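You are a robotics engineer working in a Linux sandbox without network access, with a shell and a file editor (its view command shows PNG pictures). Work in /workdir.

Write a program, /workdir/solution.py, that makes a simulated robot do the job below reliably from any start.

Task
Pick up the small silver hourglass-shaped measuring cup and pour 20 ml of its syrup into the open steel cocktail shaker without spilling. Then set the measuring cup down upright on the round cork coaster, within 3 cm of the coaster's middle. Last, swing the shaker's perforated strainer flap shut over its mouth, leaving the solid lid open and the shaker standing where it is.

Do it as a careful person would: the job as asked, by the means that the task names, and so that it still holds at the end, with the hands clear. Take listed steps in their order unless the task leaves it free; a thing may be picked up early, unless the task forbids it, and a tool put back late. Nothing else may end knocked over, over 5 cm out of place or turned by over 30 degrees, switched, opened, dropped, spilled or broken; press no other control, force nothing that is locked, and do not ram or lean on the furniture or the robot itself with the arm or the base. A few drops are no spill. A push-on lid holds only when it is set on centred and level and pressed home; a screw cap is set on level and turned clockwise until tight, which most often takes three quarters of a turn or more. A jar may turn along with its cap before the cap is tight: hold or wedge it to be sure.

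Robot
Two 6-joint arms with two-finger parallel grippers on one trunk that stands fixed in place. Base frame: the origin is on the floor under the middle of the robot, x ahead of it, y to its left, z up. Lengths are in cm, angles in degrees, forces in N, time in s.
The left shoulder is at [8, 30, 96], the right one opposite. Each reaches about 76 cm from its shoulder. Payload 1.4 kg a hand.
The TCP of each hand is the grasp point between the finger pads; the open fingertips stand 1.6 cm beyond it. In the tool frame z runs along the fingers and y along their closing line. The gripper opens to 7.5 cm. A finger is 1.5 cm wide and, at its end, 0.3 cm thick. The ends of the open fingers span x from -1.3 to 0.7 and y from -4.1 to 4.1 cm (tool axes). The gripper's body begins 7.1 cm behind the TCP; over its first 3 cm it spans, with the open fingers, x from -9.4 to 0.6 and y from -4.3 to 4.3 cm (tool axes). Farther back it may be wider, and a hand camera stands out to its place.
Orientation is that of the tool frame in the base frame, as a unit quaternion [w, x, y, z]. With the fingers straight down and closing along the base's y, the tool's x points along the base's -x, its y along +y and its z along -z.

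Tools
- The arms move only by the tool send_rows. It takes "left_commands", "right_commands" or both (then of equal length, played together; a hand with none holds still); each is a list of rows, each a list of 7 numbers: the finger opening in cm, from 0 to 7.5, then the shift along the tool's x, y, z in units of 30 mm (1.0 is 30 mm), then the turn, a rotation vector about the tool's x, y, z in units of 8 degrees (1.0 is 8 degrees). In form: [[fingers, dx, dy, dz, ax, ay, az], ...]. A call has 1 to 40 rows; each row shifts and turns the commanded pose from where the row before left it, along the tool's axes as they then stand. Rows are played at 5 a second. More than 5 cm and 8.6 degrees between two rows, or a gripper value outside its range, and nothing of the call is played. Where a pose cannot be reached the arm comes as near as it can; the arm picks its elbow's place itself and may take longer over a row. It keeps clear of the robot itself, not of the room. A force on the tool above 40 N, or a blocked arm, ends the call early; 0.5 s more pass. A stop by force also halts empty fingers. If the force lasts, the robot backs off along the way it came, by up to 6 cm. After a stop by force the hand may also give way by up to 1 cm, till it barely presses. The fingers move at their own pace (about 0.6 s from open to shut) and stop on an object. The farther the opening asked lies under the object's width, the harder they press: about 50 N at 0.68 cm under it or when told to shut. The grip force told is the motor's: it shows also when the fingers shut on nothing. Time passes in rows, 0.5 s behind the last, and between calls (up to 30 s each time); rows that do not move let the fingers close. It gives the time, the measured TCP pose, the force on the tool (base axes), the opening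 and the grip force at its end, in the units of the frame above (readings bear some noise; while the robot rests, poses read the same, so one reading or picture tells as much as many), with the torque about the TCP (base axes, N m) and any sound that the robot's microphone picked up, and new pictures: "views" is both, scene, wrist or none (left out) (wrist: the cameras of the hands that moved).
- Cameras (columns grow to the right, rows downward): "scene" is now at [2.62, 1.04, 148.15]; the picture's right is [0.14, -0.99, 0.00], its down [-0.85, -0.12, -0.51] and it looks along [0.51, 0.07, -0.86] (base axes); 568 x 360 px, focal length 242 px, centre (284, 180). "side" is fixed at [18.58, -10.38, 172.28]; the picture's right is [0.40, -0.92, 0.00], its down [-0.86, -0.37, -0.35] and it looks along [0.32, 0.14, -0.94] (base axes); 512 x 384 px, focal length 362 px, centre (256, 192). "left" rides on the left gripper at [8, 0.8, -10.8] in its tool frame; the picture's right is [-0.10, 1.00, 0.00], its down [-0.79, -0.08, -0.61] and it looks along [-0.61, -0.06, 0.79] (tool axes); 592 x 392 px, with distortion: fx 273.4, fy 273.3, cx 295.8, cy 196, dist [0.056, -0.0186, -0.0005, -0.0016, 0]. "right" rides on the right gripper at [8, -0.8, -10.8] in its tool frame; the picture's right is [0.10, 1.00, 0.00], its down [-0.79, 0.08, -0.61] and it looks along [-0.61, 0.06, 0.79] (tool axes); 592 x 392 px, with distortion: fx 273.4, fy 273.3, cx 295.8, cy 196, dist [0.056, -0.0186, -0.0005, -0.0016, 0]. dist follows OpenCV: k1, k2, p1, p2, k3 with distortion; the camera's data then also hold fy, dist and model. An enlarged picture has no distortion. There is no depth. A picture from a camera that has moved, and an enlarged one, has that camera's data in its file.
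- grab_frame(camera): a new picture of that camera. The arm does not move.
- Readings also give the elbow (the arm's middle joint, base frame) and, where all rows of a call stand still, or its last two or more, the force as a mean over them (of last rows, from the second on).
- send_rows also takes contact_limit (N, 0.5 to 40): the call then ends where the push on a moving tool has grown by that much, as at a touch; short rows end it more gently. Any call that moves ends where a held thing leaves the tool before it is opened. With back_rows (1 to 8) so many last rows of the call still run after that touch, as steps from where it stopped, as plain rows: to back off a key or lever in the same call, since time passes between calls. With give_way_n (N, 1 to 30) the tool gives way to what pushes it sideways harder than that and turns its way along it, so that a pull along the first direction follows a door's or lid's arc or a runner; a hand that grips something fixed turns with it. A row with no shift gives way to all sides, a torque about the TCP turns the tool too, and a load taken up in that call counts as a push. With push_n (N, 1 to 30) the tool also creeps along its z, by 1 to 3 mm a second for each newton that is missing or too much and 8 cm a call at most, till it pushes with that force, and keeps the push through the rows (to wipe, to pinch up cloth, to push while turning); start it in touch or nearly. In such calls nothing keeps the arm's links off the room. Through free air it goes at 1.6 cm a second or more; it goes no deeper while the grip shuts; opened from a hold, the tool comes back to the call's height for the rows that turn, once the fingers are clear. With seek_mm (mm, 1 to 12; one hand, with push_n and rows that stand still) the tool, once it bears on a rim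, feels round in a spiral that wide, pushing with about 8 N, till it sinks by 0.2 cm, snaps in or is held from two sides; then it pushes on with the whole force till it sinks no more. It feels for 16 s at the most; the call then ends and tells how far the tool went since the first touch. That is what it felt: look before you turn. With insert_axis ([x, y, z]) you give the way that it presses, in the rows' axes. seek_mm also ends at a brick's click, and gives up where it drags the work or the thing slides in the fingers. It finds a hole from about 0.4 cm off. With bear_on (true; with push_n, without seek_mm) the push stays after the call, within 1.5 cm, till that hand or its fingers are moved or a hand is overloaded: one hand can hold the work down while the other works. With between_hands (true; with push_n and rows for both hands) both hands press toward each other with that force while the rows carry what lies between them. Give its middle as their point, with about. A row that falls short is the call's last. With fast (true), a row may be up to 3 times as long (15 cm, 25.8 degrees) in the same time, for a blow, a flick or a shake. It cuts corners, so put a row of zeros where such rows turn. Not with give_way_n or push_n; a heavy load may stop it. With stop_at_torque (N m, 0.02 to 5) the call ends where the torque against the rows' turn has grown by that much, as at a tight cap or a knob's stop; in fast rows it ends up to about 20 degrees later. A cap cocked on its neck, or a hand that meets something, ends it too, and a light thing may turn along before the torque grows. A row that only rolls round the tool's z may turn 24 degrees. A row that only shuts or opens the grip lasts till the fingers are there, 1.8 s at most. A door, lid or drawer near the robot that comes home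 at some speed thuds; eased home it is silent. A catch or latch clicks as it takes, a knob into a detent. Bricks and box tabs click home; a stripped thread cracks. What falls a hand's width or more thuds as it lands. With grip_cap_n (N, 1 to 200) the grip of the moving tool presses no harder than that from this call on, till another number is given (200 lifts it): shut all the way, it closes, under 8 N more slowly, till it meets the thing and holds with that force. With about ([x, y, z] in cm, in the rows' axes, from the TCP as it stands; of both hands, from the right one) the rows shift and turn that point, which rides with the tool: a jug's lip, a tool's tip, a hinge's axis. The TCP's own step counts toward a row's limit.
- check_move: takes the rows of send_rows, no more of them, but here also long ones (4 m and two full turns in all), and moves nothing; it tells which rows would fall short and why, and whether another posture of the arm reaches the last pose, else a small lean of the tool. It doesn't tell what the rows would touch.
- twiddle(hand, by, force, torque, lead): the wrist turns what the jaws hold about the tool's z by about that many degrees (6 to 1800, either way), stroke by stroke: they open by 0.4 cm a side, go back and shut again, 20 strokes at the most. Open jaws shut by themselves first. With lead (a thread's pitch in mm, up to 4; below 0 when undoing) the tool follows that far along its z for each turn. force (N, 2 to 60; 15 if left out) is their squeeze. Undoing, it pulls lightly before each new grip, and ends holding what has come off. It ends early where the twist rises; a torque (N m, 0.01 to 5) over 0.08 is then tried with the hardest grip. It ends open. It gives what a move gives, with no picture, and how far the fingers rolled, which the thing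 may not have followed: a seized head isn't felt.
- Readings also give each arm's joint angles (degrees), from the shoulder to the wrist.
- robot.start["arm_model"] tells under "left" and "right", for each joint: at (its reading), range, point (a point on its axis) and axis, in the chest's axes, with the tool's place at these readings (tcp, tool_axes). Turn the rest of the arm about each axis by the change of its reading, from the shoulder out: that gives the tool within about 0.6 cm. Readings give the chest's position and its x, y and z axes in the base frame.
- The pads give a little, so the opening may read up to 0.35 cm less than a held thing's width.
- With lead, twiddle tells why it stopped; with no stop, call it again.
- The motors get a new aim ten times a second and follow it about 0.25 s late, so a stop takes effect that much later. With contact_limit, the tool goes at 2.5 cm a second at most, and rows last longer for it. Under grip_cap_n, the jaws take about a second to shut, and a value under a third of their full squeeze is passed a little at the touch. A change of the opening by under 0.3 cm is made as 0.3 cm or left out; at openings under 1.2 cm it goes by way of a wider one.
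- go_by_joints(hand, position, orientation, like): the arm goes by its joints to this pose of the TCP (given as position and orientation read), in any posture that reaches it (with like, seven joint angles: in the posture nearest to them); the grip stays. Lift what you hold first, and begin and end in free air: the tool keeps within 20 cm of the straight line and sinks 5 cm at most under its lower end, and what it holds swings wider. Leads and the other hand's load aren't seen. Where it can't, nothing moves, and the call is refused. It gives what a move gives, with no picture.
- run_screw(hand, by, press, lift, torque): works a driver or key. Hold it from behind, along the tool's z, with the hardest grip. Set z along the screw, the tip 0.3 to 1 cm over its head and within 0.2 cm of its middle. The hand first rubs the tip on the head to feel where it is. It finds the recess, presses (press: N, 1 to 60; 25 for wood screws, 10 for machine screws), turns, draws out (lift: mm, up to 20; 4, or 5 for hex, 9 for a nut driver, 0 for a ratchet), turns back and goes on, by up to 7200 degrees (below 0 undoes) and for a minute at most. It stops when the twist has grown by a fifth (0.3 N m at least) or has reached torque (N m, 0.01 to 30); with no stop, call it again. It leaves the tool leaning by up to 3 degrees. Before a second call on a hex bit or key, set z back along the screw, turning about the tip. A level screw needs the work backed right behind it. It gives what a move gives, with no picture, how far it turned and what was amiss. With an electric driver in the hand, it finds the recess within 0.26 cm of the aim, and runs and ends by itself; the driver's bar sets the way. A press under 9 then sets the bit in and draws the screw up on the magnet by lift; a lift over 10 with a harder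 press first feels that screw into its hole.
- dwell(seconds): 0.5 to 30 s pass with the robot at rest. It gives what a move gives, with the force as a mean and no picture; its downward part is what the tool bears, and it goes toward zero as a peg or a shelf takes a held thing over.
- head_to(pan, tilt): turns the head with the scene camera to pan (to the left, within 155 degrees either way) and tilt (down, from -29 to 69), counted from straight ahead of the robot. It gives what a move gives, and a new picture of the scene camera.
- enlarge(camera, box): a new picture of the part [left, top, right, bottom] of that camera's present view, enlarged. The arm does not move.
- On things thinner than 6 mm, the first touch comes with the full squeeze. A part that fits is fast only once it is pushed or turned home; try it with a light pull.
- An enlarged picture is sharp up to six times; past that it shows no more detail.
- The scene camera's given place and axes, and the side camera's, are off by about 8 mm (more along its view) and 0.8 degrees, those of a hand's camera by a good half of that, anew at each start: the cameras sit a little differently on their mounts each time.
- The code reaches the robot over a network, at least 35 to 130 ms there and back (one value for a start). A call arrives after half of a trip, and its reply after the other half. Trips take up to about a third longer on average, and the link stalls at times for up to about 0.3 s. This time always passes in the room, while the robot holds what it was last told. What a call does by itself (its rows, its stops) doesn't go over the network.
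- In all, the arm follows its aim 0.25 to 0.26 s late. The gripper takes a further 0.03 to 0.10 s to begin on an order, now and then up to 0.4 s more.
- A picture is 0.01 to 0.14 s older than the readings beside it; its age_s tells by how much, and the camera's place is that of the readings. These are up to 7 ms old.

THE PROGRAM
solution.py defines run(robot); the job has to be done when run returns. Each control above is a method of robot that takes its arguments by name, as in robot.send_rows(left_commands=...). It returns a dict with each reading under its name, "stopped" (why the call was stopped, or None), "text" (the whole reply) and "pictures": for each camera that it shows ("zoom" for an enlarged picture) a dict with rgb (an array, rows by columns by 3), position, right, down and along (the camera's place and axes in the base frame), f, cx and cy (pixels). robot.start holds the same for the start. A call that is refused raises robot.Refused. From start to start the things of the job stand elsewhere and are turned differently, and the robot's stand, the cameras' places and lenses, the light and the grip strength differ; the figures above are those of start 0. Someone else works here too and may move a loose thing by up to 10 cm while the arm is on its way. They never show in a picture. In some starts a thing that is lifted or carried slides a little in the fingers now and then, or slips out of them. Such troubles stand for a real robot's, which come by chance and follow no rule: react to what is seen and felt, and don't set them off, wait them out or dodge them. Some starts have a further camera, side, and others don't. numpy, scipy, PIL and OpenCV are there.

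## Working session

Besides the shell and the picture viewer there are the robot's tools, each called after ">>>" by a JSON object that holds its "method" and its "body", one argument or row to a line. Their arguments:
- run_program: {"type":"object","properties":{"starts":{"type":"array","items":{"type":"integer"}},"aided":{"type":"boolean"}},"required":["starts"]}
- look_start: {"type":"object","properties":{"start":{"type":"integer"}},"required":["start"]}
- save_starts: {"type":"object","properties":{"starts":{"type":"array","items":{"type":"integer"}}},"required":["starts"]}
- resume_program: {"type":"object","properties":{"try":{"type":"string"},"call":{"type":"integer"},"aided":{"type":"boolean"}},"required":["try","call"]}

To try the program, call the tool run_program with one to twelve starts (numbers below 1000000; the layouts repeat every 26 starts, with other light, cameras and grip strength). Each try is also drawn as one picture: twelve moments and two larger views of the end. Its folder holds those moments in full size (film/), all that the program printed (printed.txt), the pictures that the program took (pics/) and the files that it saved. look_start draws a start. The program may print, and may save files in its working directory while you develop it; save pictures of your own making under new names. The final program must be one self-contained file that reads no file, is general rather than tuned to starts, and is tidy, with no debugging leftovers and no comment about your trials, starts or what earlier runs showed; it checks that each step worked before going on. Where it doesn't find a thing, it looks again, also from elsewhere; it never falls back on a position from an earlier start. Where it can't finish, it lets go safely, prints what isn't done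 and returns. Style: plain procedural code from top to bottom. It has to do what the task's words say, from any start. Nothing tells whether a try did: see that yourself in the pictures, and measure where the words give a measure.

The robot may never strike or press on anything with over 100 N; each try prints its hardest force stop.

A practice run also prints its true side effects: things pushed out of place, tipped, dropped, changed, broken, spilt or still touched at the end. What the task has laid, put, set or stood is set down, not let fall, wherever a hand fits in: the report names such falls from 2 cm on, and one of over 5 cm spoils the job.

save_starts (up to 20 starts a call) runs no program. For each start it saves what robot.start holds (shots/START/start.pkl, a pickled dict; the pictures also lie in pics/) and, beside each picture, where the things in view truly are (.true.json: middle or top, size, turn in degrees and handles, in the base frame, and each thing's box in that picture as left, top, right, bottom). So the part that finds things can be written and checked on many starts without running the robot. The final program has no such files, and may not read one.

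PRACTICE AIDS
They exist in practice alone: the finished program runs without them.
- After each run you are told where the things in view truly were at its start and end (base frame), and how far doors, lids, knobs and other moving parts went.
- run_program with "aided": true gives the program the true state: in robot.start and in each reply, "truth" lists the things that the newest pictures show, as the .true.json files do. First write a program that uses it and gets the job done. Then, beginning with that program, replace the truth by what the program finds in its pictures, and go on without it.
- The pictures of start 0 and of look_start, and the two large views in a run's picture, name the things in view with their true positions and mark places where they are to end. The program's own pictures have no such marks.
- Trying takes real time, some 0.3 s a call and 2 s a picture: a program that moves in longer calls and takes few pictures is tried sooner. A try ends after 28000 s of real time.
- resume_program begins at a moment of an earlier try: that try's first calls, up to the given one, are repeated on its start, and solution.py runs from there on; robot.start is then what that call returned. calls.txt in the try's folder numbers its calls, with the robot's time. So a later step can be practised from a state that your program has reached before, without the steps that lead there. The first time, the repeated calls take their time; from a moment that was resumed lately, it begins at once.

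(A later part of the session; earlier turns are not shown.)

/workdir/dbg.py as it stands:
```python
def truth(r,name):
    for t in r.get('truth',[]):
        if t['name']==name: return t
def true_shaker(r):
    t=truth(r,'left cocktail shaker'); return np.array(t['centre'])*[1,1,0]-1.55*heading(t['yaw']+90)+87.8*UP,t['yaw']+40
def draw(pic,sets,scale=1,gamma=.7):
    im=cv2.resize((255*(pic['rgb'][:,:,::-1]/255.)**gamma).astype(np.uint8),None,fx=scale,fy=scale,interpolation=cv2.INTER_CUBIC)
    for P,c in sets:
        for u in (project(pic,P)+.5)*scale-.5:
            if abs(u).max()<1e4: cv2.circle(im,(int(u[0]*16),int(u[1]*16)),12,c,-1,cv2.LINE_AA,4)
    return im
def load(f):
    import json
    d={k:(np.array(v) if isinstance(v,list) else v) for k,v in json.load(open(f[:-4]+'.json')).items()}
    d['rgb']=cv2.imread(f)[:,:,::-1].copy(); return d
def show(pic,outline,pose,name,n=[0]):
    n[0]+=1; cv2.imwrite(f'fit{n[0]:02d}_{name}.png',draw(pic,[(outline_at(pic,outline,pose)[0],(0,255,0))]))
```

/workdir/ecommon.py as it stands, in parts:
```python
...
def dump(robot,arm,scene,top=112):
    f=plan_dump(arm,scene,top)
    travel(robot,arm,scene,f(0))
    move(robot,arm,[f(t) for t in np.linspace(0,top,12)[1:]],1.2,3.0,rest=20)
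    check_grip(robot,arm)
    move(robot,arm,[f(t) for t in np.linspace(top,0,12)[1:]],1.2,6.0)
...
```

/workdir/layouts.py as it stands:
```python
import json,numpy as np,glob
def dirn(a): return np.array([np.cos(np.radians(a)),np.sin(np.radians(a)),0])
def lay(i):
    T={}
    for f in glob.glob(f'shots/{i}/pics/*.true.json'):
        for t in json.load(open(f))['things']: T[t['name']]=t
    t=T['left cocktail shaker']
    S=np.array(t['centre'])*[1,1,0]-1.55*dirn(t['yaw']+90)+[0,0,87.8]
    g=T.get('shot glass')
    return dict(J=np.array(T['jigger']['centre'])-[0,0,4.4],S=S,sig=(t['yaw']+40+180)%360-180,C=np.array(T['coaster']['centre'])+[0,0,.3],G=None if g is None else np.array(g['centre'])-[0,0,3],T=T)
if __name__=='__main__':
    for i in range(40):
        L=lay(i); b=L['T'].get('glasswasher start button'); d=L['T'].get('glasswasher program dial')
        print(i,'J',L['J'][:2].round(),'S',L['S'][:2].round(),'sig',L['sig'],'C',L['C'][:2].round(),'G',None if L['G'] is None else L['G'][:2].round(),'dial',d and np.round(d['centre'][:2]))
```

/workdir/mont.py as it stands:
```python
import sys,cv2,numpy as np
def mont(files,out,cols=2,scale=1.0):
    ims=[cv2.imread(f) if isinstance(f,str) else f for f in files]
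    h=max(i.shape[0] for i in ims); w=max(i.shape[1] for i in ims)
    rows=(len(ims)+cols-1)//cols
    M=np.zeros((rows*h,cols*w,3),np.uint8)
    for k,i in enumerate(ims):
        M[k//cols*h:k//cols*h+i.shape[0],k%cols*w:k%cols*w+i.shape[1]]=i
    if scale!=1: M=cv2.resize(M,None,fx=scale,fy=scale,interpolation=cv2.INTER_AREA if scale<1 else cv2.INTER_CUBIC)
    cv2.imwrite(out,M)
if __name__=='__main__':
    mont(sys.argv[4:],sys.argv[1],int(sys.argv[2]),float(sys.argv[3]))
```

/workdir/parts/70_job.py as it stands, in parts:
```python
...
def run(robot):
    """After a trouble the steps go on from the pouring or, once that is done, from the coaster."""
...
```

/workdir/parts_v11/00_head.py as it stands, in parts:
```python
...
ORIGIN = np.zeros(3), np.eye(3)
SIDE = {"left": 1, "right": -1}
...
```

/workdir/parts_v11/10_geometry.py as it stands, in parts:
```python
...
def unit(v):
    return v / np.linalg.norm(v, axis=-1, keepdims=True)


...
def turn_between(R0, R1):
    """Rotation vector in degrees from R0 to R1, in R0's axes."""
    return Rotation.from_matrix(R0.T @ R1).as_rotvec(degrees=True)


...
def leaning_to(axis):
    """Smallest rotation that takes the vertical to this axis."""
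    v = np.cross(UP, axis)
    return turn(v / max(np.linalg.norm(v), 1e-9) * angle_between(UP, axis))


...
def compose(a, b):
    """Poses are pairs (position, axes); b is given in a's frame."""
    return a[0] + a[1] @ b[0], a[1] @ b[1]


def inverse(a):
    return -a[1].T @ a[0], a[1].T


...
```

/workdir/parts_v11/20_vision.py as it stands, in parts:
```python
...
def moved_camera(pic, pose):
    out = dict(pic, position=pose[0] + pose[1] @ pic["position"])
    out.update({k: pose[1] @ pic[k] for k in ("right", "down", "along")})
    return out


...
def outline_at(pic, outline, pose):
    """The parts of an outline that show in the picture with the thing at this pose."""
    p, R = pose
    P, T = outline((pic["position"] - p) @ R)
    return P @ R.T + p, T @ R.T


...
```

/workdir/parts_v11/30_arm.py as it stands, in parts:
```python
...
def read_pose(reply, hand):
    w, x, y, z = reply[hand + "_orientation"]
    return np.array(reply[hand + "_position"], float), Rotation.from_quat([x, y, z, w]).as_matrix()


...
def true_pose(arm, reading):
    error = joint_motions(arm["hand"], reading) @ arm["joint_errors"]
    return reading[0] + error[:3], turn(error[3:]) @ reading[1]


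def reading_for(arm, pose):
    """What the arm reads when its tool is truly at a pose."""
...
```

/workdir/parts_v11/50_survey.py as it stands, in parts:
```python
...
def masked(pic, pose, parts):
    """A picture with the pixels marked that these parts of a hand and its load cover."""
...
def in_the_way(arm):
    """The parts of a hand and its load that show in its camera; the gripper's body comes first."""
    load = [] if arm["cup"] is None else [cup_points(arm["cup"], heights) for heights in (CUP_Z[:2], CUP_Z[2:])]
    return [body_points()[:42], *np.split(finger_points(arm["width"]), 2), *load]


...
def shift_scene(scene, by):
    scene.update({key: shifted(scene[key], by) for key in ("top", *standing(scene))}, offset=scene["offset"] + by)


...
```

```bash
cd /workdir && python3 - <<'E'
import json,glob,cv2,numpy as np
fs=sorted(glob.glob('runs/054_start208053/pics/*_zoom.json'))
ims=[]
for f in fs:
    n=int(f.split('/')[-1][:3]); j=json.load(open(f))
    if 38<=n<=85 and j['position'][2]<130:
        print(n,np.round(j['position'],1),np.round(j['along'],2),round(j['f']))
        p=glob.glob(f[:-5]+'.*g')[0]
        im=cv2.resize(cv2.imread(p),(400,265)); cv2.putText(im,str(n),(5,25),0,0.8,(0,255,255),2); ims.append(im)
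while len(ims)%4: ims.append(np.zeros_like(ims[0]))
cv2.imwrite('v/m.png',np.vstack([np.hstack(ims[i:i+4]) for i in range(0,len(ims),4)]))
E
```

```text
40 [30.9 24.9 72.3] [ 0.32 -0.91  0.27] 349
43 [44.9 -1.2 82.6] [ 0.88 -0.43  0.19] 353
49 [44.9 -1.2 82.6] [ 0.88 -0.43  0.19] 310
52 [57.3 11.7 93.4] [ 0.87 -0.41  0.26] 352
54 [59.4 14.1 93.8] [ 0.85 -0.49  0.19] 365
57 [59.4 14.1 93.8] [ 0.85 -0.49  0.19] 339
61 [60.7 16.6 95.4] [ 0.83 -0.56  0.06] 357
64 [60.7 16.6 95.4] [ 0.83 -0.56  0.06] 280
69 [61.6 18.2 97.6] [ 0.81 -0.58 -0.06] 364
72 [61.6 18.2 97.6] [ 0.81 -0.58 -0.06] 280
76 [63.2 17.4 98.7] [ 0.81 -0.57 -0.11] 377
79 [63.2 17.4 98.8] [ 0.81 -0.57 -0.11] 280
```

View /workdir/v/m.png

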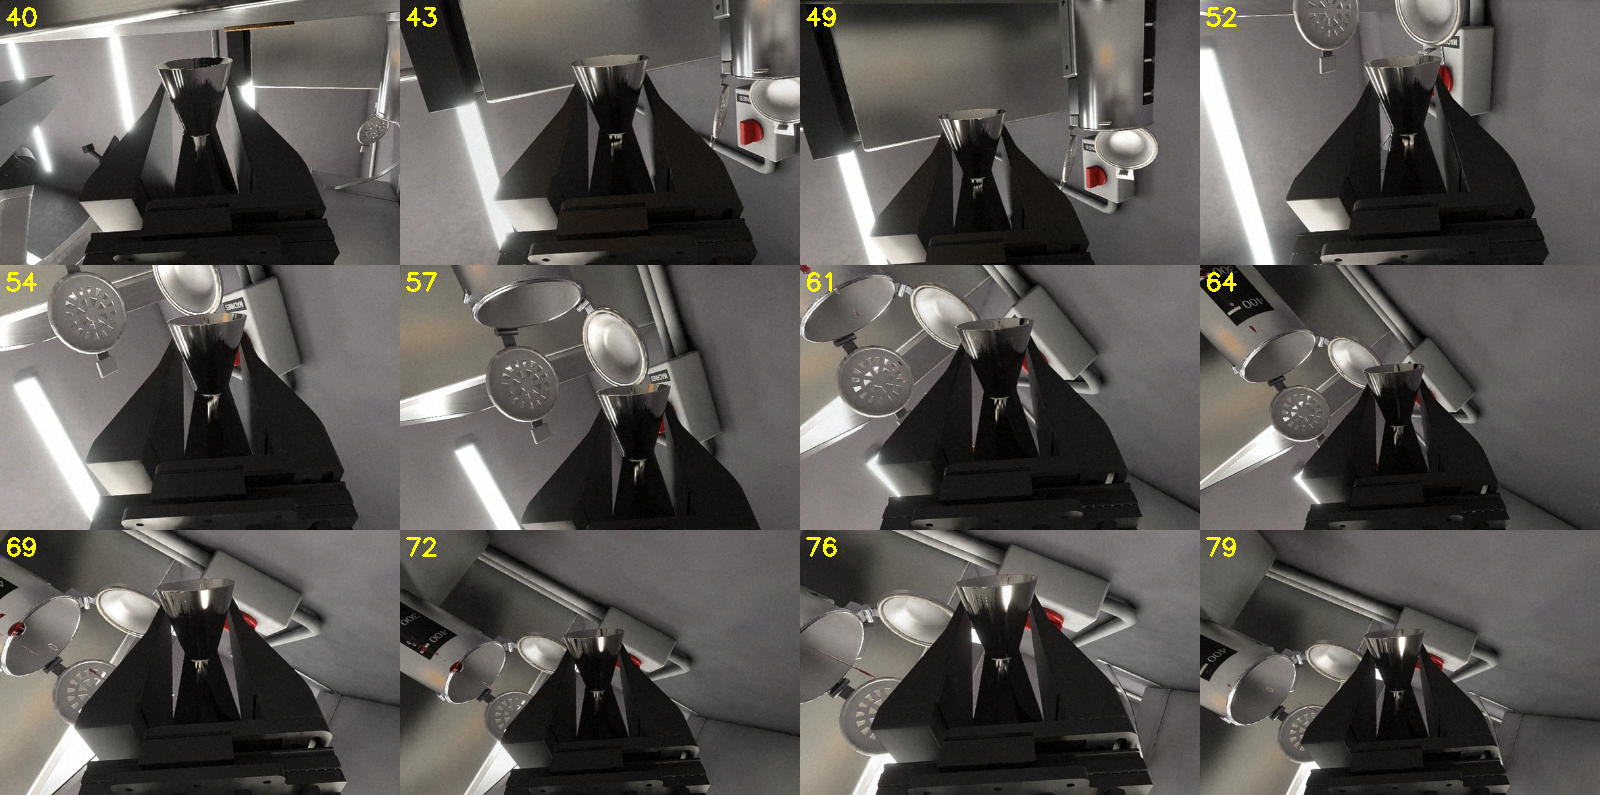

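>>> {"method": "save_starts", "body": {
  "starts": [208053]
}}

```text
shots/208053: start.pkl, pics/000_scene.true.json, pics/000_right.true.json, pics/000_left.true.json, pics/000_side.true.json
```

```bash
cd /workdir && cat dev.py | head -30; ls runs/054_start208053/pics | head -8; cat runs/054_start208053/pics/057_zoom.json | tr -d '\n ' | cut -c1-600; cat build.sh
```

```text
import glob,json,time,pickle,sys
exec(''.join(open(f).read() for f in sorted(glob.glob('parts/*.py'))))
exec(open('dbg.py').read())
def LOG(*a): pass
from layouts import lay
from mont import mont
def truth_scene(i):
    L=lay(i); d=L['T']['glasswasher program dial']; yaw=azimuth_of(d['axis'])
    F=turn(yaw*UP); c=np.array(d['centre'])*[1,1,0]+F@(turn(-45*UP)@np.array([54.6-28.3,5.6+8.4,0]))+72*UP
    sc=dict(top=(c+F@[0,-.4,0],F),shaker=(L['S'],turn(L['sig']*UP)),cup=(L['J'],np.eye(3)),coaster=(L['C'],np.eye(3)),opening=102.,offset=np.zeros(3),mishaps=[],view=dict(position=np.array([2.6,1,148.])))
    if L['G'] is not None: sc['glass']=(L['G'],np.eye(3))
    return sc
np.set_printoptions(precision=2,suppress=True,linewidth=170)
000_left.json
000_left.png
000_right.json
000_right.png
000_scene.json
000_scene.png
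000_side.json
000_side.png
{"position":[59.42,14.06,93.81],"right":[0.4351,0.8637,0.2544],"down":[-0.2915,-0.1321,0.9474],"along":[0.8519,-0.4863,0.1943],"f":339.0,"cx":354.7,"cy":236.9,"age_s":0.026}
#!/bin/bash
# dev build: parts + (optional experiment files) + logging
cd /workdir; cat parts/*.py dbg.py "$@" log.py > solution.py; python3 -m py_compile solution.py && python3 -m pyflakes solution.py 2>/dev/null
```

```bash
cd /workdir && cat > replay.py <<'E'
"""python3 replay.py RUNDIR START [last pic]: feed a try's recorded pictures to the current parts"""
import glob,json,pickle,sys,os
PARTS=os.environ.get('PARTS','parts')
exec(''.join(open(f).read() for f in sorted(glob.glob(PARTS+'/*.py'))))
exec(open('dbg.py').read())
np.set_printoptions(precision=2,suppress=True,linewidth=170)
run_dir,start=sys.argv[1:3]; last=int(sys.argv[3]) if len(sys.argv)>3 else 999
queue=[f for f in sorted(glob.glob(run_dir+'/pics/*.json')) if '/000_' not in f and 'true' not in f]
cur=[0]; KEEP=[]
def nxt():
    f=queue.pop(0); cur[0]=int(f.split('/')[-1][:3])
    if cur[0]>last: pickle.dump(KEEP,open('/tmp/keep.pkl','wb')); sys.exit()
    j={k:(np.array(v) if isinstance(v,list) else v) for k,v in json.load(open(f)).items()}
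    j['rgb']=cv2.imread(glob.glob(f[:-5]+'.*g')[0])[...,::-1].copy(); return j
def LOG(kind,*a):
    if kind in('rows','prior','survey','level','stream','route'): return
    a=list(a)
    if len(a)>=3 and isinstance(a[-3],dict):
        pic,outline,pose=a[-3:]; a=a[:-3]+['lean',np.degrees(pose[1][:2,2]),pose[0]]
        cv2.imwrite(f'v/r{cur[0]:03d}.jpg',draw(pic,[(outline_at(pic,outline,pose)[0],(0,255,0))]))
    f=lambda x: f'{x:.2f}' if isinstance(x,(float,np.floating)) else (f'{x[0]}' if isinstance(x,tuple) else str(x))
    print(cur[0],kind,*map(f,a),flush=True)
class R:
    Refused=KeyError
    start=pickle.load(open(f'shots/{start}/start.pkl','rb'))
    def __init__(s): s.p={h:read_pose(s.start,h) for h in SIDE}; s.w={h:7.5 for h in SIDE}
    def head_to(s,**k): return {'pictures':{'scene':nxt()}}
    def enlarge(s,**k): return {'pictures':{'zoom':nxt()}}
    def send_rows(s,**k):
        h=[h for h in SIDE if h+'_commands' in k][0]
        s.p[h]=reading_for(ARMS[h],GOAL[0]); s.w[h]=max(k[h+'_commands'][-1][0],3.5)
        x,y,z,w=Rotation.from_matrix(s.p[h][1]).as_quat()
        return {h+'_position':s.p[h][0],h+'_orientation':[w,x,y,z],h+'_gripper_width':s.w[h],h+'_joint angles':[0]*7,h+'_contact_force':[0]*3,'text':'','stopped':None}
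ARMS={};GOAL=[0]
_play=play
def play(robot,arm,poses,**o):
    ARMS[arm['hand']]=arm
    for i in range(0,len(poses),40): GOAL[0]=poses[i:i+40][-1]; _play(robot,arm,poses[i:i+40],**o)
def hand_picture(robot,arm,points):
    pic=nxt(); v=arm['view']; A=lambda c: np.array([c['right'],c['down'],c['along']]).T
    Rr=Rotation.from_matrix(A(pic)@A(v).T).as_matrix(); arm['read']=pic['position']-Rr@v['position'],Rr
    was=arm['pose']; arm['pose']=true_pose(arm,arm['read'])
    if np.linalg.norm(was[0]-arm['pose'][0])>0.6: print('   recorded pose differs by',arm['pose'][0]-was[0])
    return moved_camera(pic,compose(compose(arm['pose'],arm['seat']),inverse(arm['read'])))
_sight=sight
def sight(robot,arm,scene,name,reach):
    if name=='shaker':
        f=queue[0]; pic=masked(hand_picture(robot,arm,None),arm['pose'],in_the_way(arm)); queue.insert(0,f)
        KEEP.append((cur[0],pic,dict(scene),dict(arm),reach))
    ok=_sight(robot,arm,scene,name,reach); print('   ->',ok); return ok
run(R())
E
export OMP_NUM_THREADS=1; time python3 replay.py runs/054_start208053 208053 80
```

```text
12 calibrate2 left [ 5.51 -3.98 -1.6 ] [0.99 1.14 0.59] 0.57 lean [3.89 5.55] [ -6.33 -11.08   5.71]
13 calibrate2 right [-0.21  2.06 -2.4 ] [1.77 1.19 0.25] 0.57 lean [-2.06 -0.26] [ 0.32 -2.12 -1.24]
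21 content 25.12 {}
21 waist left 0.65 -70
29 sight cup [-2.14 -1.54 -0.21] 0.57 lean [ 0.9  -3.16] [35.07 12.98 71.79]
   -> True
32 sight cup [0.02 0.05 0.71] 0.67 lean [ 0.17 -0.85] [35.09 13.03 72.5 ]
   -> True
34 sight cup [-0.16  0.1   0.4 ] 0.59 lean [ 0.55 -0.85] [34.93 13.13 72.89]
   -> True
40 grip [ 2.66  0.13 -0.56] 0.73 lean [-0.12 -0.46] [34.75 13.33 74.89]
   recorded pose differs by [ -5.17 -25.72  -2.17]
43 grip [ 2.64  0.12 -0.52] 0.81 lean [ 0.52 -0.69] [54.65 -7.93 85.15]
49 sight shaker [-0.9  -1.    0.59] 0.60 lean [-2.32  5.05] [71.62  1.29 89.28]
   -> True
49 pour 0.22 [-23.63 -80.     1.    16.    15.    14.    13.    12.    11.    10.  ]
   recorded pose differs by [-1.21  0.07  0.59]
52 grip [ 2.6   0.14 -0.47] 0.68 lean [-1.4   4.98] [67.76  4.59 96.75]
   recorded pose differs by [-1.05  0.1   0.35]
54 grip [ 2.61  0.15 -0.5 ] 0.75 lean [ -5.6  -11.69] [69.8   6.59 96.5 ]
57 sight shaker [ 1.13 -1.81  0.7 ] 0.60 lean [-2.98  4.21] [72.75 -0.52 89.98]
   -> True
57 tilt 18.00 18.00
   recorded pose differs by [-2.18  2.05 -0.35]
61 grip [ 2.58  0.17 -0.42] 0.77 lean [ -9.43 -31.55] [71.    8.9  96.93]
64 sight shaker [0.05 0.05 0.06] 0.72 lean [-3.36  3.74] [72.8  -0.47 90.04]
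   -> True
64 tilt 40 40.00
   recorded pose differs by [-2.06  1.9  -0.2 ]
69 grip [ 2.57  0.17 -0.41] 0.73 lean [-12.95 -45.63] [71.46 10.75 98.25]
72 sight shaker [-0.08  0.07  0.06] 0.66 lean [-3.54  3.86] [72.72 -0.4  90.1 ]
   -> True
72 tilt 61.17 61.17
   recorded pose differs by [-0.26  0.89  0.17]
76 grip [ 2.56  0.17 -0.41] 0.68 lean [-13.26 -49.12] [73.2  10.05 99.14]
79 sight shaker [ 0.23 -0.27 -0.07] 0.70 lean [-3.89  3.99] [72.95 -0.68 90.03]
   -> True
79 tilt 67.67 67.67
real	0m16.071s
user	0m15.636s
sys	0m0.375s
```

```bash
cd /workdir; cat > t109.py <<'E'
from dev import *
K=pickle.load(open('/tmp/keep.pkl','rb'))
out=[]
def LOG(k,*a):
    if k=='sight': out.append((a[1],a[2]))
rng=np.random.default_rng(0)
n,pic,scene,arm,reach=K[1]; good=scene['shaker'][0]+[1.13,-1.81,.7]
hand_picture=lambda *a: pic
for reach in 2.0,4.0:
  for t in range(7):
    sc=dict(scene); shift_scene(sc,rng.normal(0,.25,3)); d=np.linalg.norm(good-sc['shaker'][0]); t0=time.time()
    ok=sight(None,arm,sc,'shaker',reach); print(n,reach,f'prior off {d:.1f}',ok,f'q {out[-1][1]:.2f} ends off {np.linalg.norm(good-sc["shaker"][0]):.1f}  {time.time()-t0:.1f}s')
E
OMP_NUM_THREADS=1 python3 t109.py; nproc; for f in runs/05[125]_*/log.txt; do grep "sight shaker" $f | awk -v f=$f '{gsub(/[\[\]]/," "); printf "%.1f/%s ", sqrt($4*$4+$5*$5+$6*$6), $7} END {print substr(f,6,15)}'; done
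```

```text
2
1.3/0.67 0.8/0.57 0.8/0.59 0.3/0.63 0.2/0.63 0.5/0.74 0.4/0.68 051_start277538
1.0/0.69 0.7/0.59 0.7/0.64 0.1/0.70 0.1/0.83 1.4/0.60 0.8/0.68 051_start419034
0.4/0.70 0.6/0.60 0.1/0.60 0.1/0.57 0.1/0.63 1.1/0.70 0.5/0.43 051_start442344
1.1/0.70 0.6/0.66 0.2/0.65 0.4/0.63 0.3/0.66 0.5/0.67 1.1/0.14 051_start459912
0.4/0.73 0.7/0.52 1.1/0.49 0.3/0.53 0.1/0.55 0.6/0.71 0.9/0.54 051_start460924
1.1/0.69 0.6/0.55 0.2/0.60 0.1/0.63 0.0/0.68 0.5/0.57 1.2/0.42 0.4/0.52 0.2/0.68 0.1/0.68 1.3/0.65 0.3/0.70 051_start470919
2.0/0.63 1.2/0.57 0.2/0.60 0.2/0.69 0.1/0.66 0.7/0.51 1.8/0.30 1.0/0.39 0.2/0.61 0.1/0.63 1.9/0.59 0.5/0.61 051_start492525
0.4/0.58 0.5/0.56 0.1/0.60 0.4/0.55 0.2/0.58 0.3/0.54 0.4/0.18 051_start521394
1.2/0.57 1.0/0.40 0.2/0.50 0.4/0.60 0.1/0.60 1.2/0.67 0.3/0.74 051_start840481
0.4/0.63 0.3/0.63 0.1/0.62 0.5/0.68 0.1/0.71 0.3/0.56 0.3/0.56 051_start848457
0.5/0.72 1.2/0.56 0.2/0.65 0.4/0.67 0.1/0.67 1.2/0.60 0.7/0.49 051_start918921
0.2/0.70 0.3/0.54 0.5/0.50 0.1/0.56 0.2/0.61 0.9/0.56 0.3/0.60 051_start971615
1.0/0.60 0.7/0.59 0.6/0.64 0.2/0.60 0.1/0.59 0.1/0.64 0.7/0.10 052_start229385
0.7/0.67 0.4/0.62 0.6/0.58 0.4/0.70 0.2/0.70 0.6/0.54 0.5/0.55 052_start278746
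0.8/0.62 0.5/0.71 0.2/0.70 0.7/0.73 0.1/0.78 0.3/0.58 0.6/0.55 052_start430642
0.5/0.62 0.5/0.38 0.1/0.53 0.4/0.46 0.0/0.41 1.3/0.50 0.8/0.29 052_start432102
0.5/0.60 0.4/0.20 0.4/0.46 0.1/0.60 0.0/0.61 1.0/0.59 0.5/0.64 052_start444585
0.5/0.58 1.0/0.47 0.3/0.53 0.1/0.64 0.0/0.63 1.0/0.76 0.3/0.70 052_start470919
1.5/0.71 0.4/0.65 0.1/0.75 0.1/0.58 0.1/0.60 1.0/0.65 1.5/0.03 052_start501697
0.2/0.70 0.3/0.68 0.5/0.71 0.6/0.74 0.2/0.80 0.8/0.64 0.9/0.58 052_start616782
0.9/0.61 0.7/0.67 0.5/0.61 0.4/0.70 0.2/0.74 0.9/0.61 2.0/0.15 052_start693143
0.8/0.61 0.4/0.65 0.1/0.61 0.6/0.68 0.2/0.72 1.2/0.62 1.0/0.46 052_start807744
0.4/0.58 0.8/0.59 0.3/0.59 0.6/0.59 0.1/0.61 0.9/0.49 0.3/0.52 052_start849302
0.4/0.56 0.3/0.62 0.6/0.55 0.2/0.40 0.1/0.33 0.7/0.49 0.8/0.17 052_start959858
3.0/0.58 1.1/0.58 2.1/0.58 0.4/0.70 0.1/0.68 0.1/0.67 0.9/0.63 0.3/0.67 055_start208053
0.2/0.52 0.7/0.09 0.4/0.34 0.2/0.41 0.1/0.38 2.2/0.49 0.2/0.15 055_start827463Traceback (most recent call last):
  File "/workdir/t109.py", line 12, in <module>
    ok=sight(None,arm,sc,'shaker',reach); print(n,reach,f'prior off {d:.1f}',ok,f'q {out[-1][1]:.2f} ends off {np.linalg.norm(good-sc["shaker"][0]):.1f}  {time.time()-t0:.1f}s')
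  File "<string>", line 978, in sight
  File "<string>", line 803, in hand_picture
  File "<string>", line 786, in enlarged
AttributeError: 'NoneType' object has no attribute 'enlarge'
```

```bash
cd /workdir && sed -i 's/^from dev import \*/exec(open("dev.py").read())/' t109.py && OMP_NUM_THREADS=1 python3 t109.py; for r in 052_start444585 055_start827463 052_start432102 051_start492525; do grep "sight shaker" runs/$r/log.txt | awk '{printf "%s ", $NF} END {print ""}'; done; python3 - <<'E'
import cv2,numpy as np,re,glob
ims=[]
for r,ks in (('052_start444585',(1,2)),('055_start827463',(1,2)),('052_start432102',(1,)),('051_start492525',(6,))):
    L=[l for l in open(f'/workdir/runs/{r}/log.txt') if 'sight shaker' in l]
    for k in ks:
        n=int(L[k].split('#')[1]); im=cv2.resize(cv2.imread(f'/workdir/runs/{r}/fit{n:02d}_sight.jpg'),(480,318)); cv2.putText(im,f'{r[9:]} {k}',(5,310),0,0.7,(0,255,255),2); ims.append(im)
cv2.imwrite('/workdir/v/m.png',np.vstack([np.hstack(ims[i:i+3]) for i in (0,3)]))
E
```

```text
57 2.0 prior off 2.2 True q 0.60 ends off 0.0  0.3s
57 2.0 prior off 2.1 True q 0.62 ends off 0.1  0.3s
57 2.0 prior off 2.4 True q 0.59 ends off 0.0  0.3s
57 2.0 prior off 2.3 True q 0.60 ends off 0.0  0.3s
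57 2.0 prior off 2.7 False q 0.57 ends off 2.7  0.3s
57 2.0 prior off 2.3 True q 0.59 ends off 0.0  0.3s
57 2.0 prior off 2.4 True q 0.58 ends off 0.0  0.3s
57 4.0 prior off 1.9 True q 0.69 ends off 0.1  6.7s
57 4.0 prior off 2.2 True q 0.67 ends off 0.0  7.0s
57 4.0 prior off 2.3 True q 0.66 ends off 0.0  7.8s
57 4.0 prior off 2.4 True q 0.65 ends off 0.0  7.6s
57 4.0 prior off 2.2 True q 0.66 ends off 0.0  7.2s
57 4.0 prior off 2.3 True q 0.67 ends off 0.0  7.1s
57 4.0 prior off 1.7 True q 0.67 ends off 0.0  6.5s
#18 #21 #23 #25 #27 #48 #49 
#17 #20 #22 #24 #26 #43 #44 
#11 #14 #16 #18 #20 #41 #42 
#20 #23 #25 #27 #29 #40 #43 #45 #47 #49 #73 #74 
```

View /workdir/v/m.png

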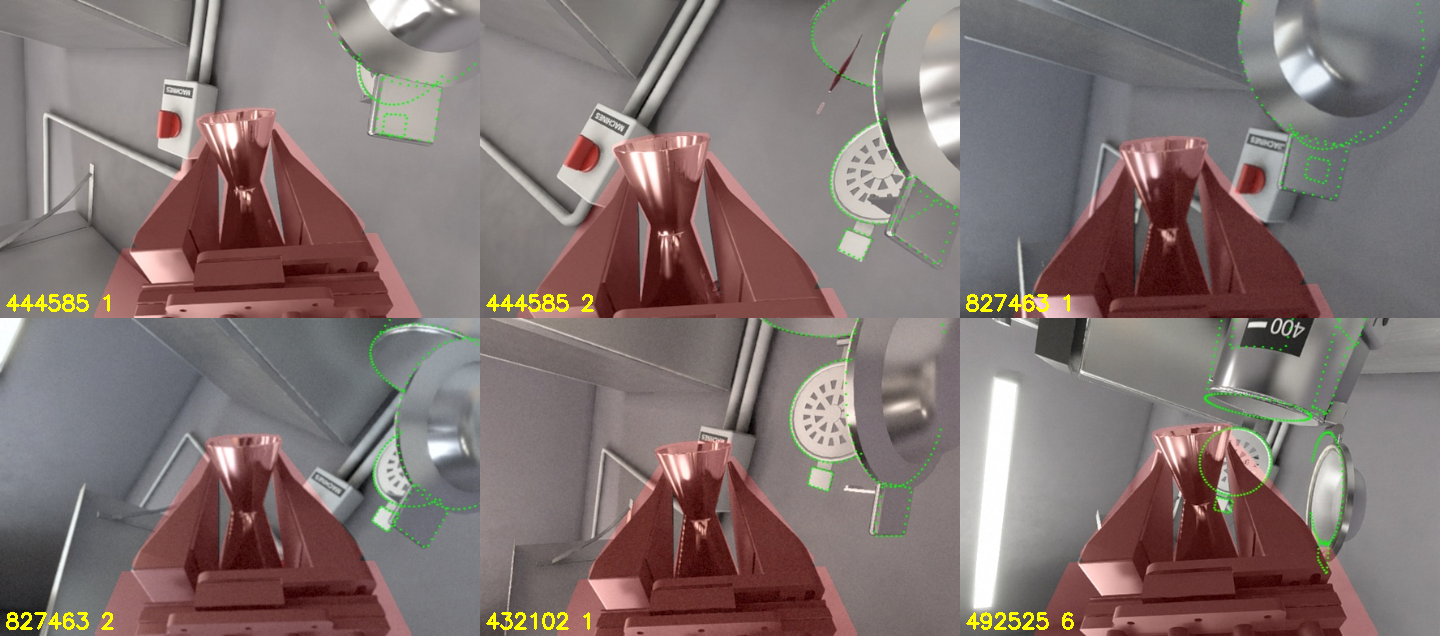

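```bash
cd /workdir && cat > t110.py <<'E'
exec(open("dev.py").read())
import gzip,re
rows=[]
for d in sorted(glob.glob('runs/04[4]_*')+glob.glob('runs/05[125]_*')):
    L=[l for l in open(d+'/log.txt') if 'sight shaker' in l]; prev=None
    for l in L:
        n=int(l.split('#')[1]); q=float(l.split(']')[1].split()[0])
        pic,pose,prior,_,_=pickle.load(gzip.open(f'{d}/sight{n:02d}.pkl.gz'))
        last,reach,opening,tool,read=prior
        if reach>2: prev=(pose,last,tool,pic['position']); continue
        if prev and q>0.35:
            P,La,T,c=prev; dT=tool[0]-T[0]
            Rf=P[1]@La[1].T; Rl=leaning_to(P[1][:,2])
            rows.append((pose[0]-last[0],dT-Rf@dT,dT-Rl@dT,dT,np.linalg.norm(turn_between(T[1],tool[1]))*np.ones(3),(tool[0][2]>93)*np.ones(3)))
        prev=None
R=np.array(rows); print(len(R))
o=R[:,0]; rms=lambda a: np.sqrt((a**2).mean(0))
print('observed',rms(o),o.mean(0))
for k,name in (1,'full'),(2,'lean'):
    print(name,rms(o-R[:,k]),'gain',(o*R[:,k]).sum(0)/(R[:,k]**2).sum(0),'max',np.linalg.norm((o-R[:,k])[:,:2],axis=1).max(),np.linalg.norm(o[:,:2],axis=1).max())
print(np.corrcoef(np.linalg.norm(o,axis=1),np.linalg.norm(R[:,3],axis=1))[0,1],np.corrcoef(np.linalg.norm(o,axis=1),R[:,4,0])[0,1],np.linalg.norm(R[:,3],axis=1).mean())
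for r in R[np.argsort(-np.linalg.norm(o,axis=1))[:8]]: print(r[0],r[1],r[2],r[3],r[4,0].round())
E
OMP_NUM_THREADS=1 python3 t110.py
```

```text
51
observed [0.46 0.39 0.36] [ 0.02 -0.09  0.11]
full [0.47 0.41 0.52] gain [0.47 0.41 0.16] max 1.4667611195279444 1.7998743671700188
lean [0.42 0.3  0.52] gain [1.47 1.21 0.16] max 0.9636870354005801 1.7998743671700188
0.44032830089833075 0.054553528327482316 15.824396430353064
[ 1.27 -1.28  1.05] [ 0.43 -0.78  0.95] [ 0.44 -0.78  0.95] [12.85 17.16  9.11] 16.0
[-0.91 -0.06  0.77] [-0.03  0.12  0.4 ] [-0.04  0.11  0.39] [  8.9  -12.73   4.65] 19.0
[-0.62  0.17 -0.98] [ 0.09  0.28 -0.72] [-0.01  0.36 -0.72] [7.24 8.43 3.68] 13.0
[ 0.8  -0.18  0.82] [-0.61 -0.22 -1.46] [ 0.03 -0.28 -1.45] [ -2.98 -26.02   4.22] 28.0
[ 0.95 -0.37  0.17] [ 0.15 -0.35 -1.42] [ 0.09 -0.35 -1.42] [ -2.58 -25.19   5.19] 28.0
[ 0.4  -0.7   0.57] [ 0.38 -0.15 -0.89] [ 0.12 -0.16 -0.89] [  1.12 -26.36   4.38] 44.0
[-0.82  0.49  0.24] [0.15 0.48 1.11] [-0.23  0.49  1.12] [ -0.41 -23.42  10.92] 171.0
[ 0.46 -0.62  0.48] [ 0.03 -0.13 -0.02] [ 0.03 -0.13 -0.02] [ 0.3   1.36 -7.07] 15.0
```

```bash
cd /workdir && cat > t111.py <<'E'
exec(open("dev.py").read())
import gzip,re
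part=int(sys.argv[1]); out=[]
def LOG(k,*a):
    if k=='sight': out.append((a[1],a[2],a[5]))
masked=lambda pic,*a: pic
in_the_way=lambda arm: 0
rng=np.random.default_rng(part); res=[]
for d in sorted(glob.glob('runs/05[125]_*'))[part::2]:
    L=[l for l in open(d+'/log.txt') if 'sight shaker' in l]; first=False
    for l in L:
        n=int(l.split('#')[1]); q=float(l.split(']')[1].split()[0])
        pic,pose,prior,_,_=pickle.load(gzip.open(f'{d}/sight{n:02d}.pkl.gz'))
        last,reach,opening,tool,read=prior
        if reach>2: first=True; continue
        if not first and q>0.42: continue
        first=False; hand_picture=lambda *a: pic
        good=pose[0] if q>0.27 else last[0]
        off=rng.uniform(2.5,3.5)*unit(rng.normal(0,1,3)*[1,1,.4]) if q>0.27 else np.zeros(3)
        r=[q,np.linalg.norm(off)]
        for reach in 2.0,4.0:
            sc={'shaker':(good+off,last[1]),'opening':opening,'top':ORIGIN,'offset':np.zeros(3)}
            ok=sight(None,{'pose':tool,'read':read},sc,'shaker',reach); r+=[ok,out[-1][1],np.linalg.norm(out[-1][2][0]-good)]
        res.append(r)
np.save(f'/tmp/t111_{part}.npy',np.array(res,float))
E
export OMP_NUM_THREADS=1; (timeout 560 python3 t111.py 0 & timeout 560 python3 t111.py 1; wait); python3 - <<'E'
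import numpy as np
np.set_printoptions(precision=2,suppress=True)
R=np.vstack([np.load(f'/tmp/t111_{k}.npy') for k in (0,1)]); print(len(R))
print('cols: q0 off | ok q err (2) | ok q err (4)')
print('near search accepts a wrong fit:'); print(R[(R[:,2]>0)&(R[:,4]>0.8)])
print('near right',((R[:,2]>0)&(R[:,4]<0.8)).sum())
print('wide wrong or poor view:'); print(R[(R[:,7]>0.8)|(R[:,0]<0.27)])
print('wide right q',np.sort(R[(R[:,7]<0.8)&(R[:,0]>0.27),6]))
E
```

```text
61
cols: q0 off | ok q err (2) | ok q err (4)
near search accepts a wrong fit:
[[0.6  3.04 1.   0.34 1.03 1.   0.54 0.13]
 [0.4  3.07 1.   0.31 1.1  1.   0.42 0.15]]
near right 8
wide wrong or poor view:
[[0.3  3.19 0.   0.16 0.68 1.   0.41 0.83]
 [0.61 2.99 0.   0.42 0.35 1.   0.56 0.81]
 [0.1  0.   0.   0.1  0.7  0.   0.12 0.7 ]
 [0.2  0.   0.   0.2  0.4  0.   0.21 0.4 ]
 [0.03 0.   0.   0.03 1.51 0.   0.07 1.51]
 [0.15 0.   0.   0.15 2.01 0.   0.25 0.5 ]
 [0.14 0.   0.   0.14 1.11 0.   0.16 1.11]
 [0.18 0.   0.   0.18 0.45 0.   0.19 0.5 ]
 [0.17 0.   0.   0.17 0.82 0.   0.2  0.94]
 [0.09 0.   0.   0.09 0.72 0.   0.13 1.19]
 [0.15 0.   0.   0.15 0.16 0.   0.15 0.16]]
wide right q [0.27 0.29 0.32 0.33 0.34 0.35 0.37 0.38 0.39 0.42 0.42 0.44 0.45 0.45
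 0.45 0.46 0.47 0.49 0.5  0.51 0.52 0.52 0.54 0.54 0.54 0.55 0.55 0.56
 0.56 0.56 0.57 0.57 0.58 0.58 0.58 0.6  0.6  0.6  0.61 0.62 0.62 0.62
 0.62 0.62 0.63 0.64 0.64 0.65 0.68 0.7 ]
```

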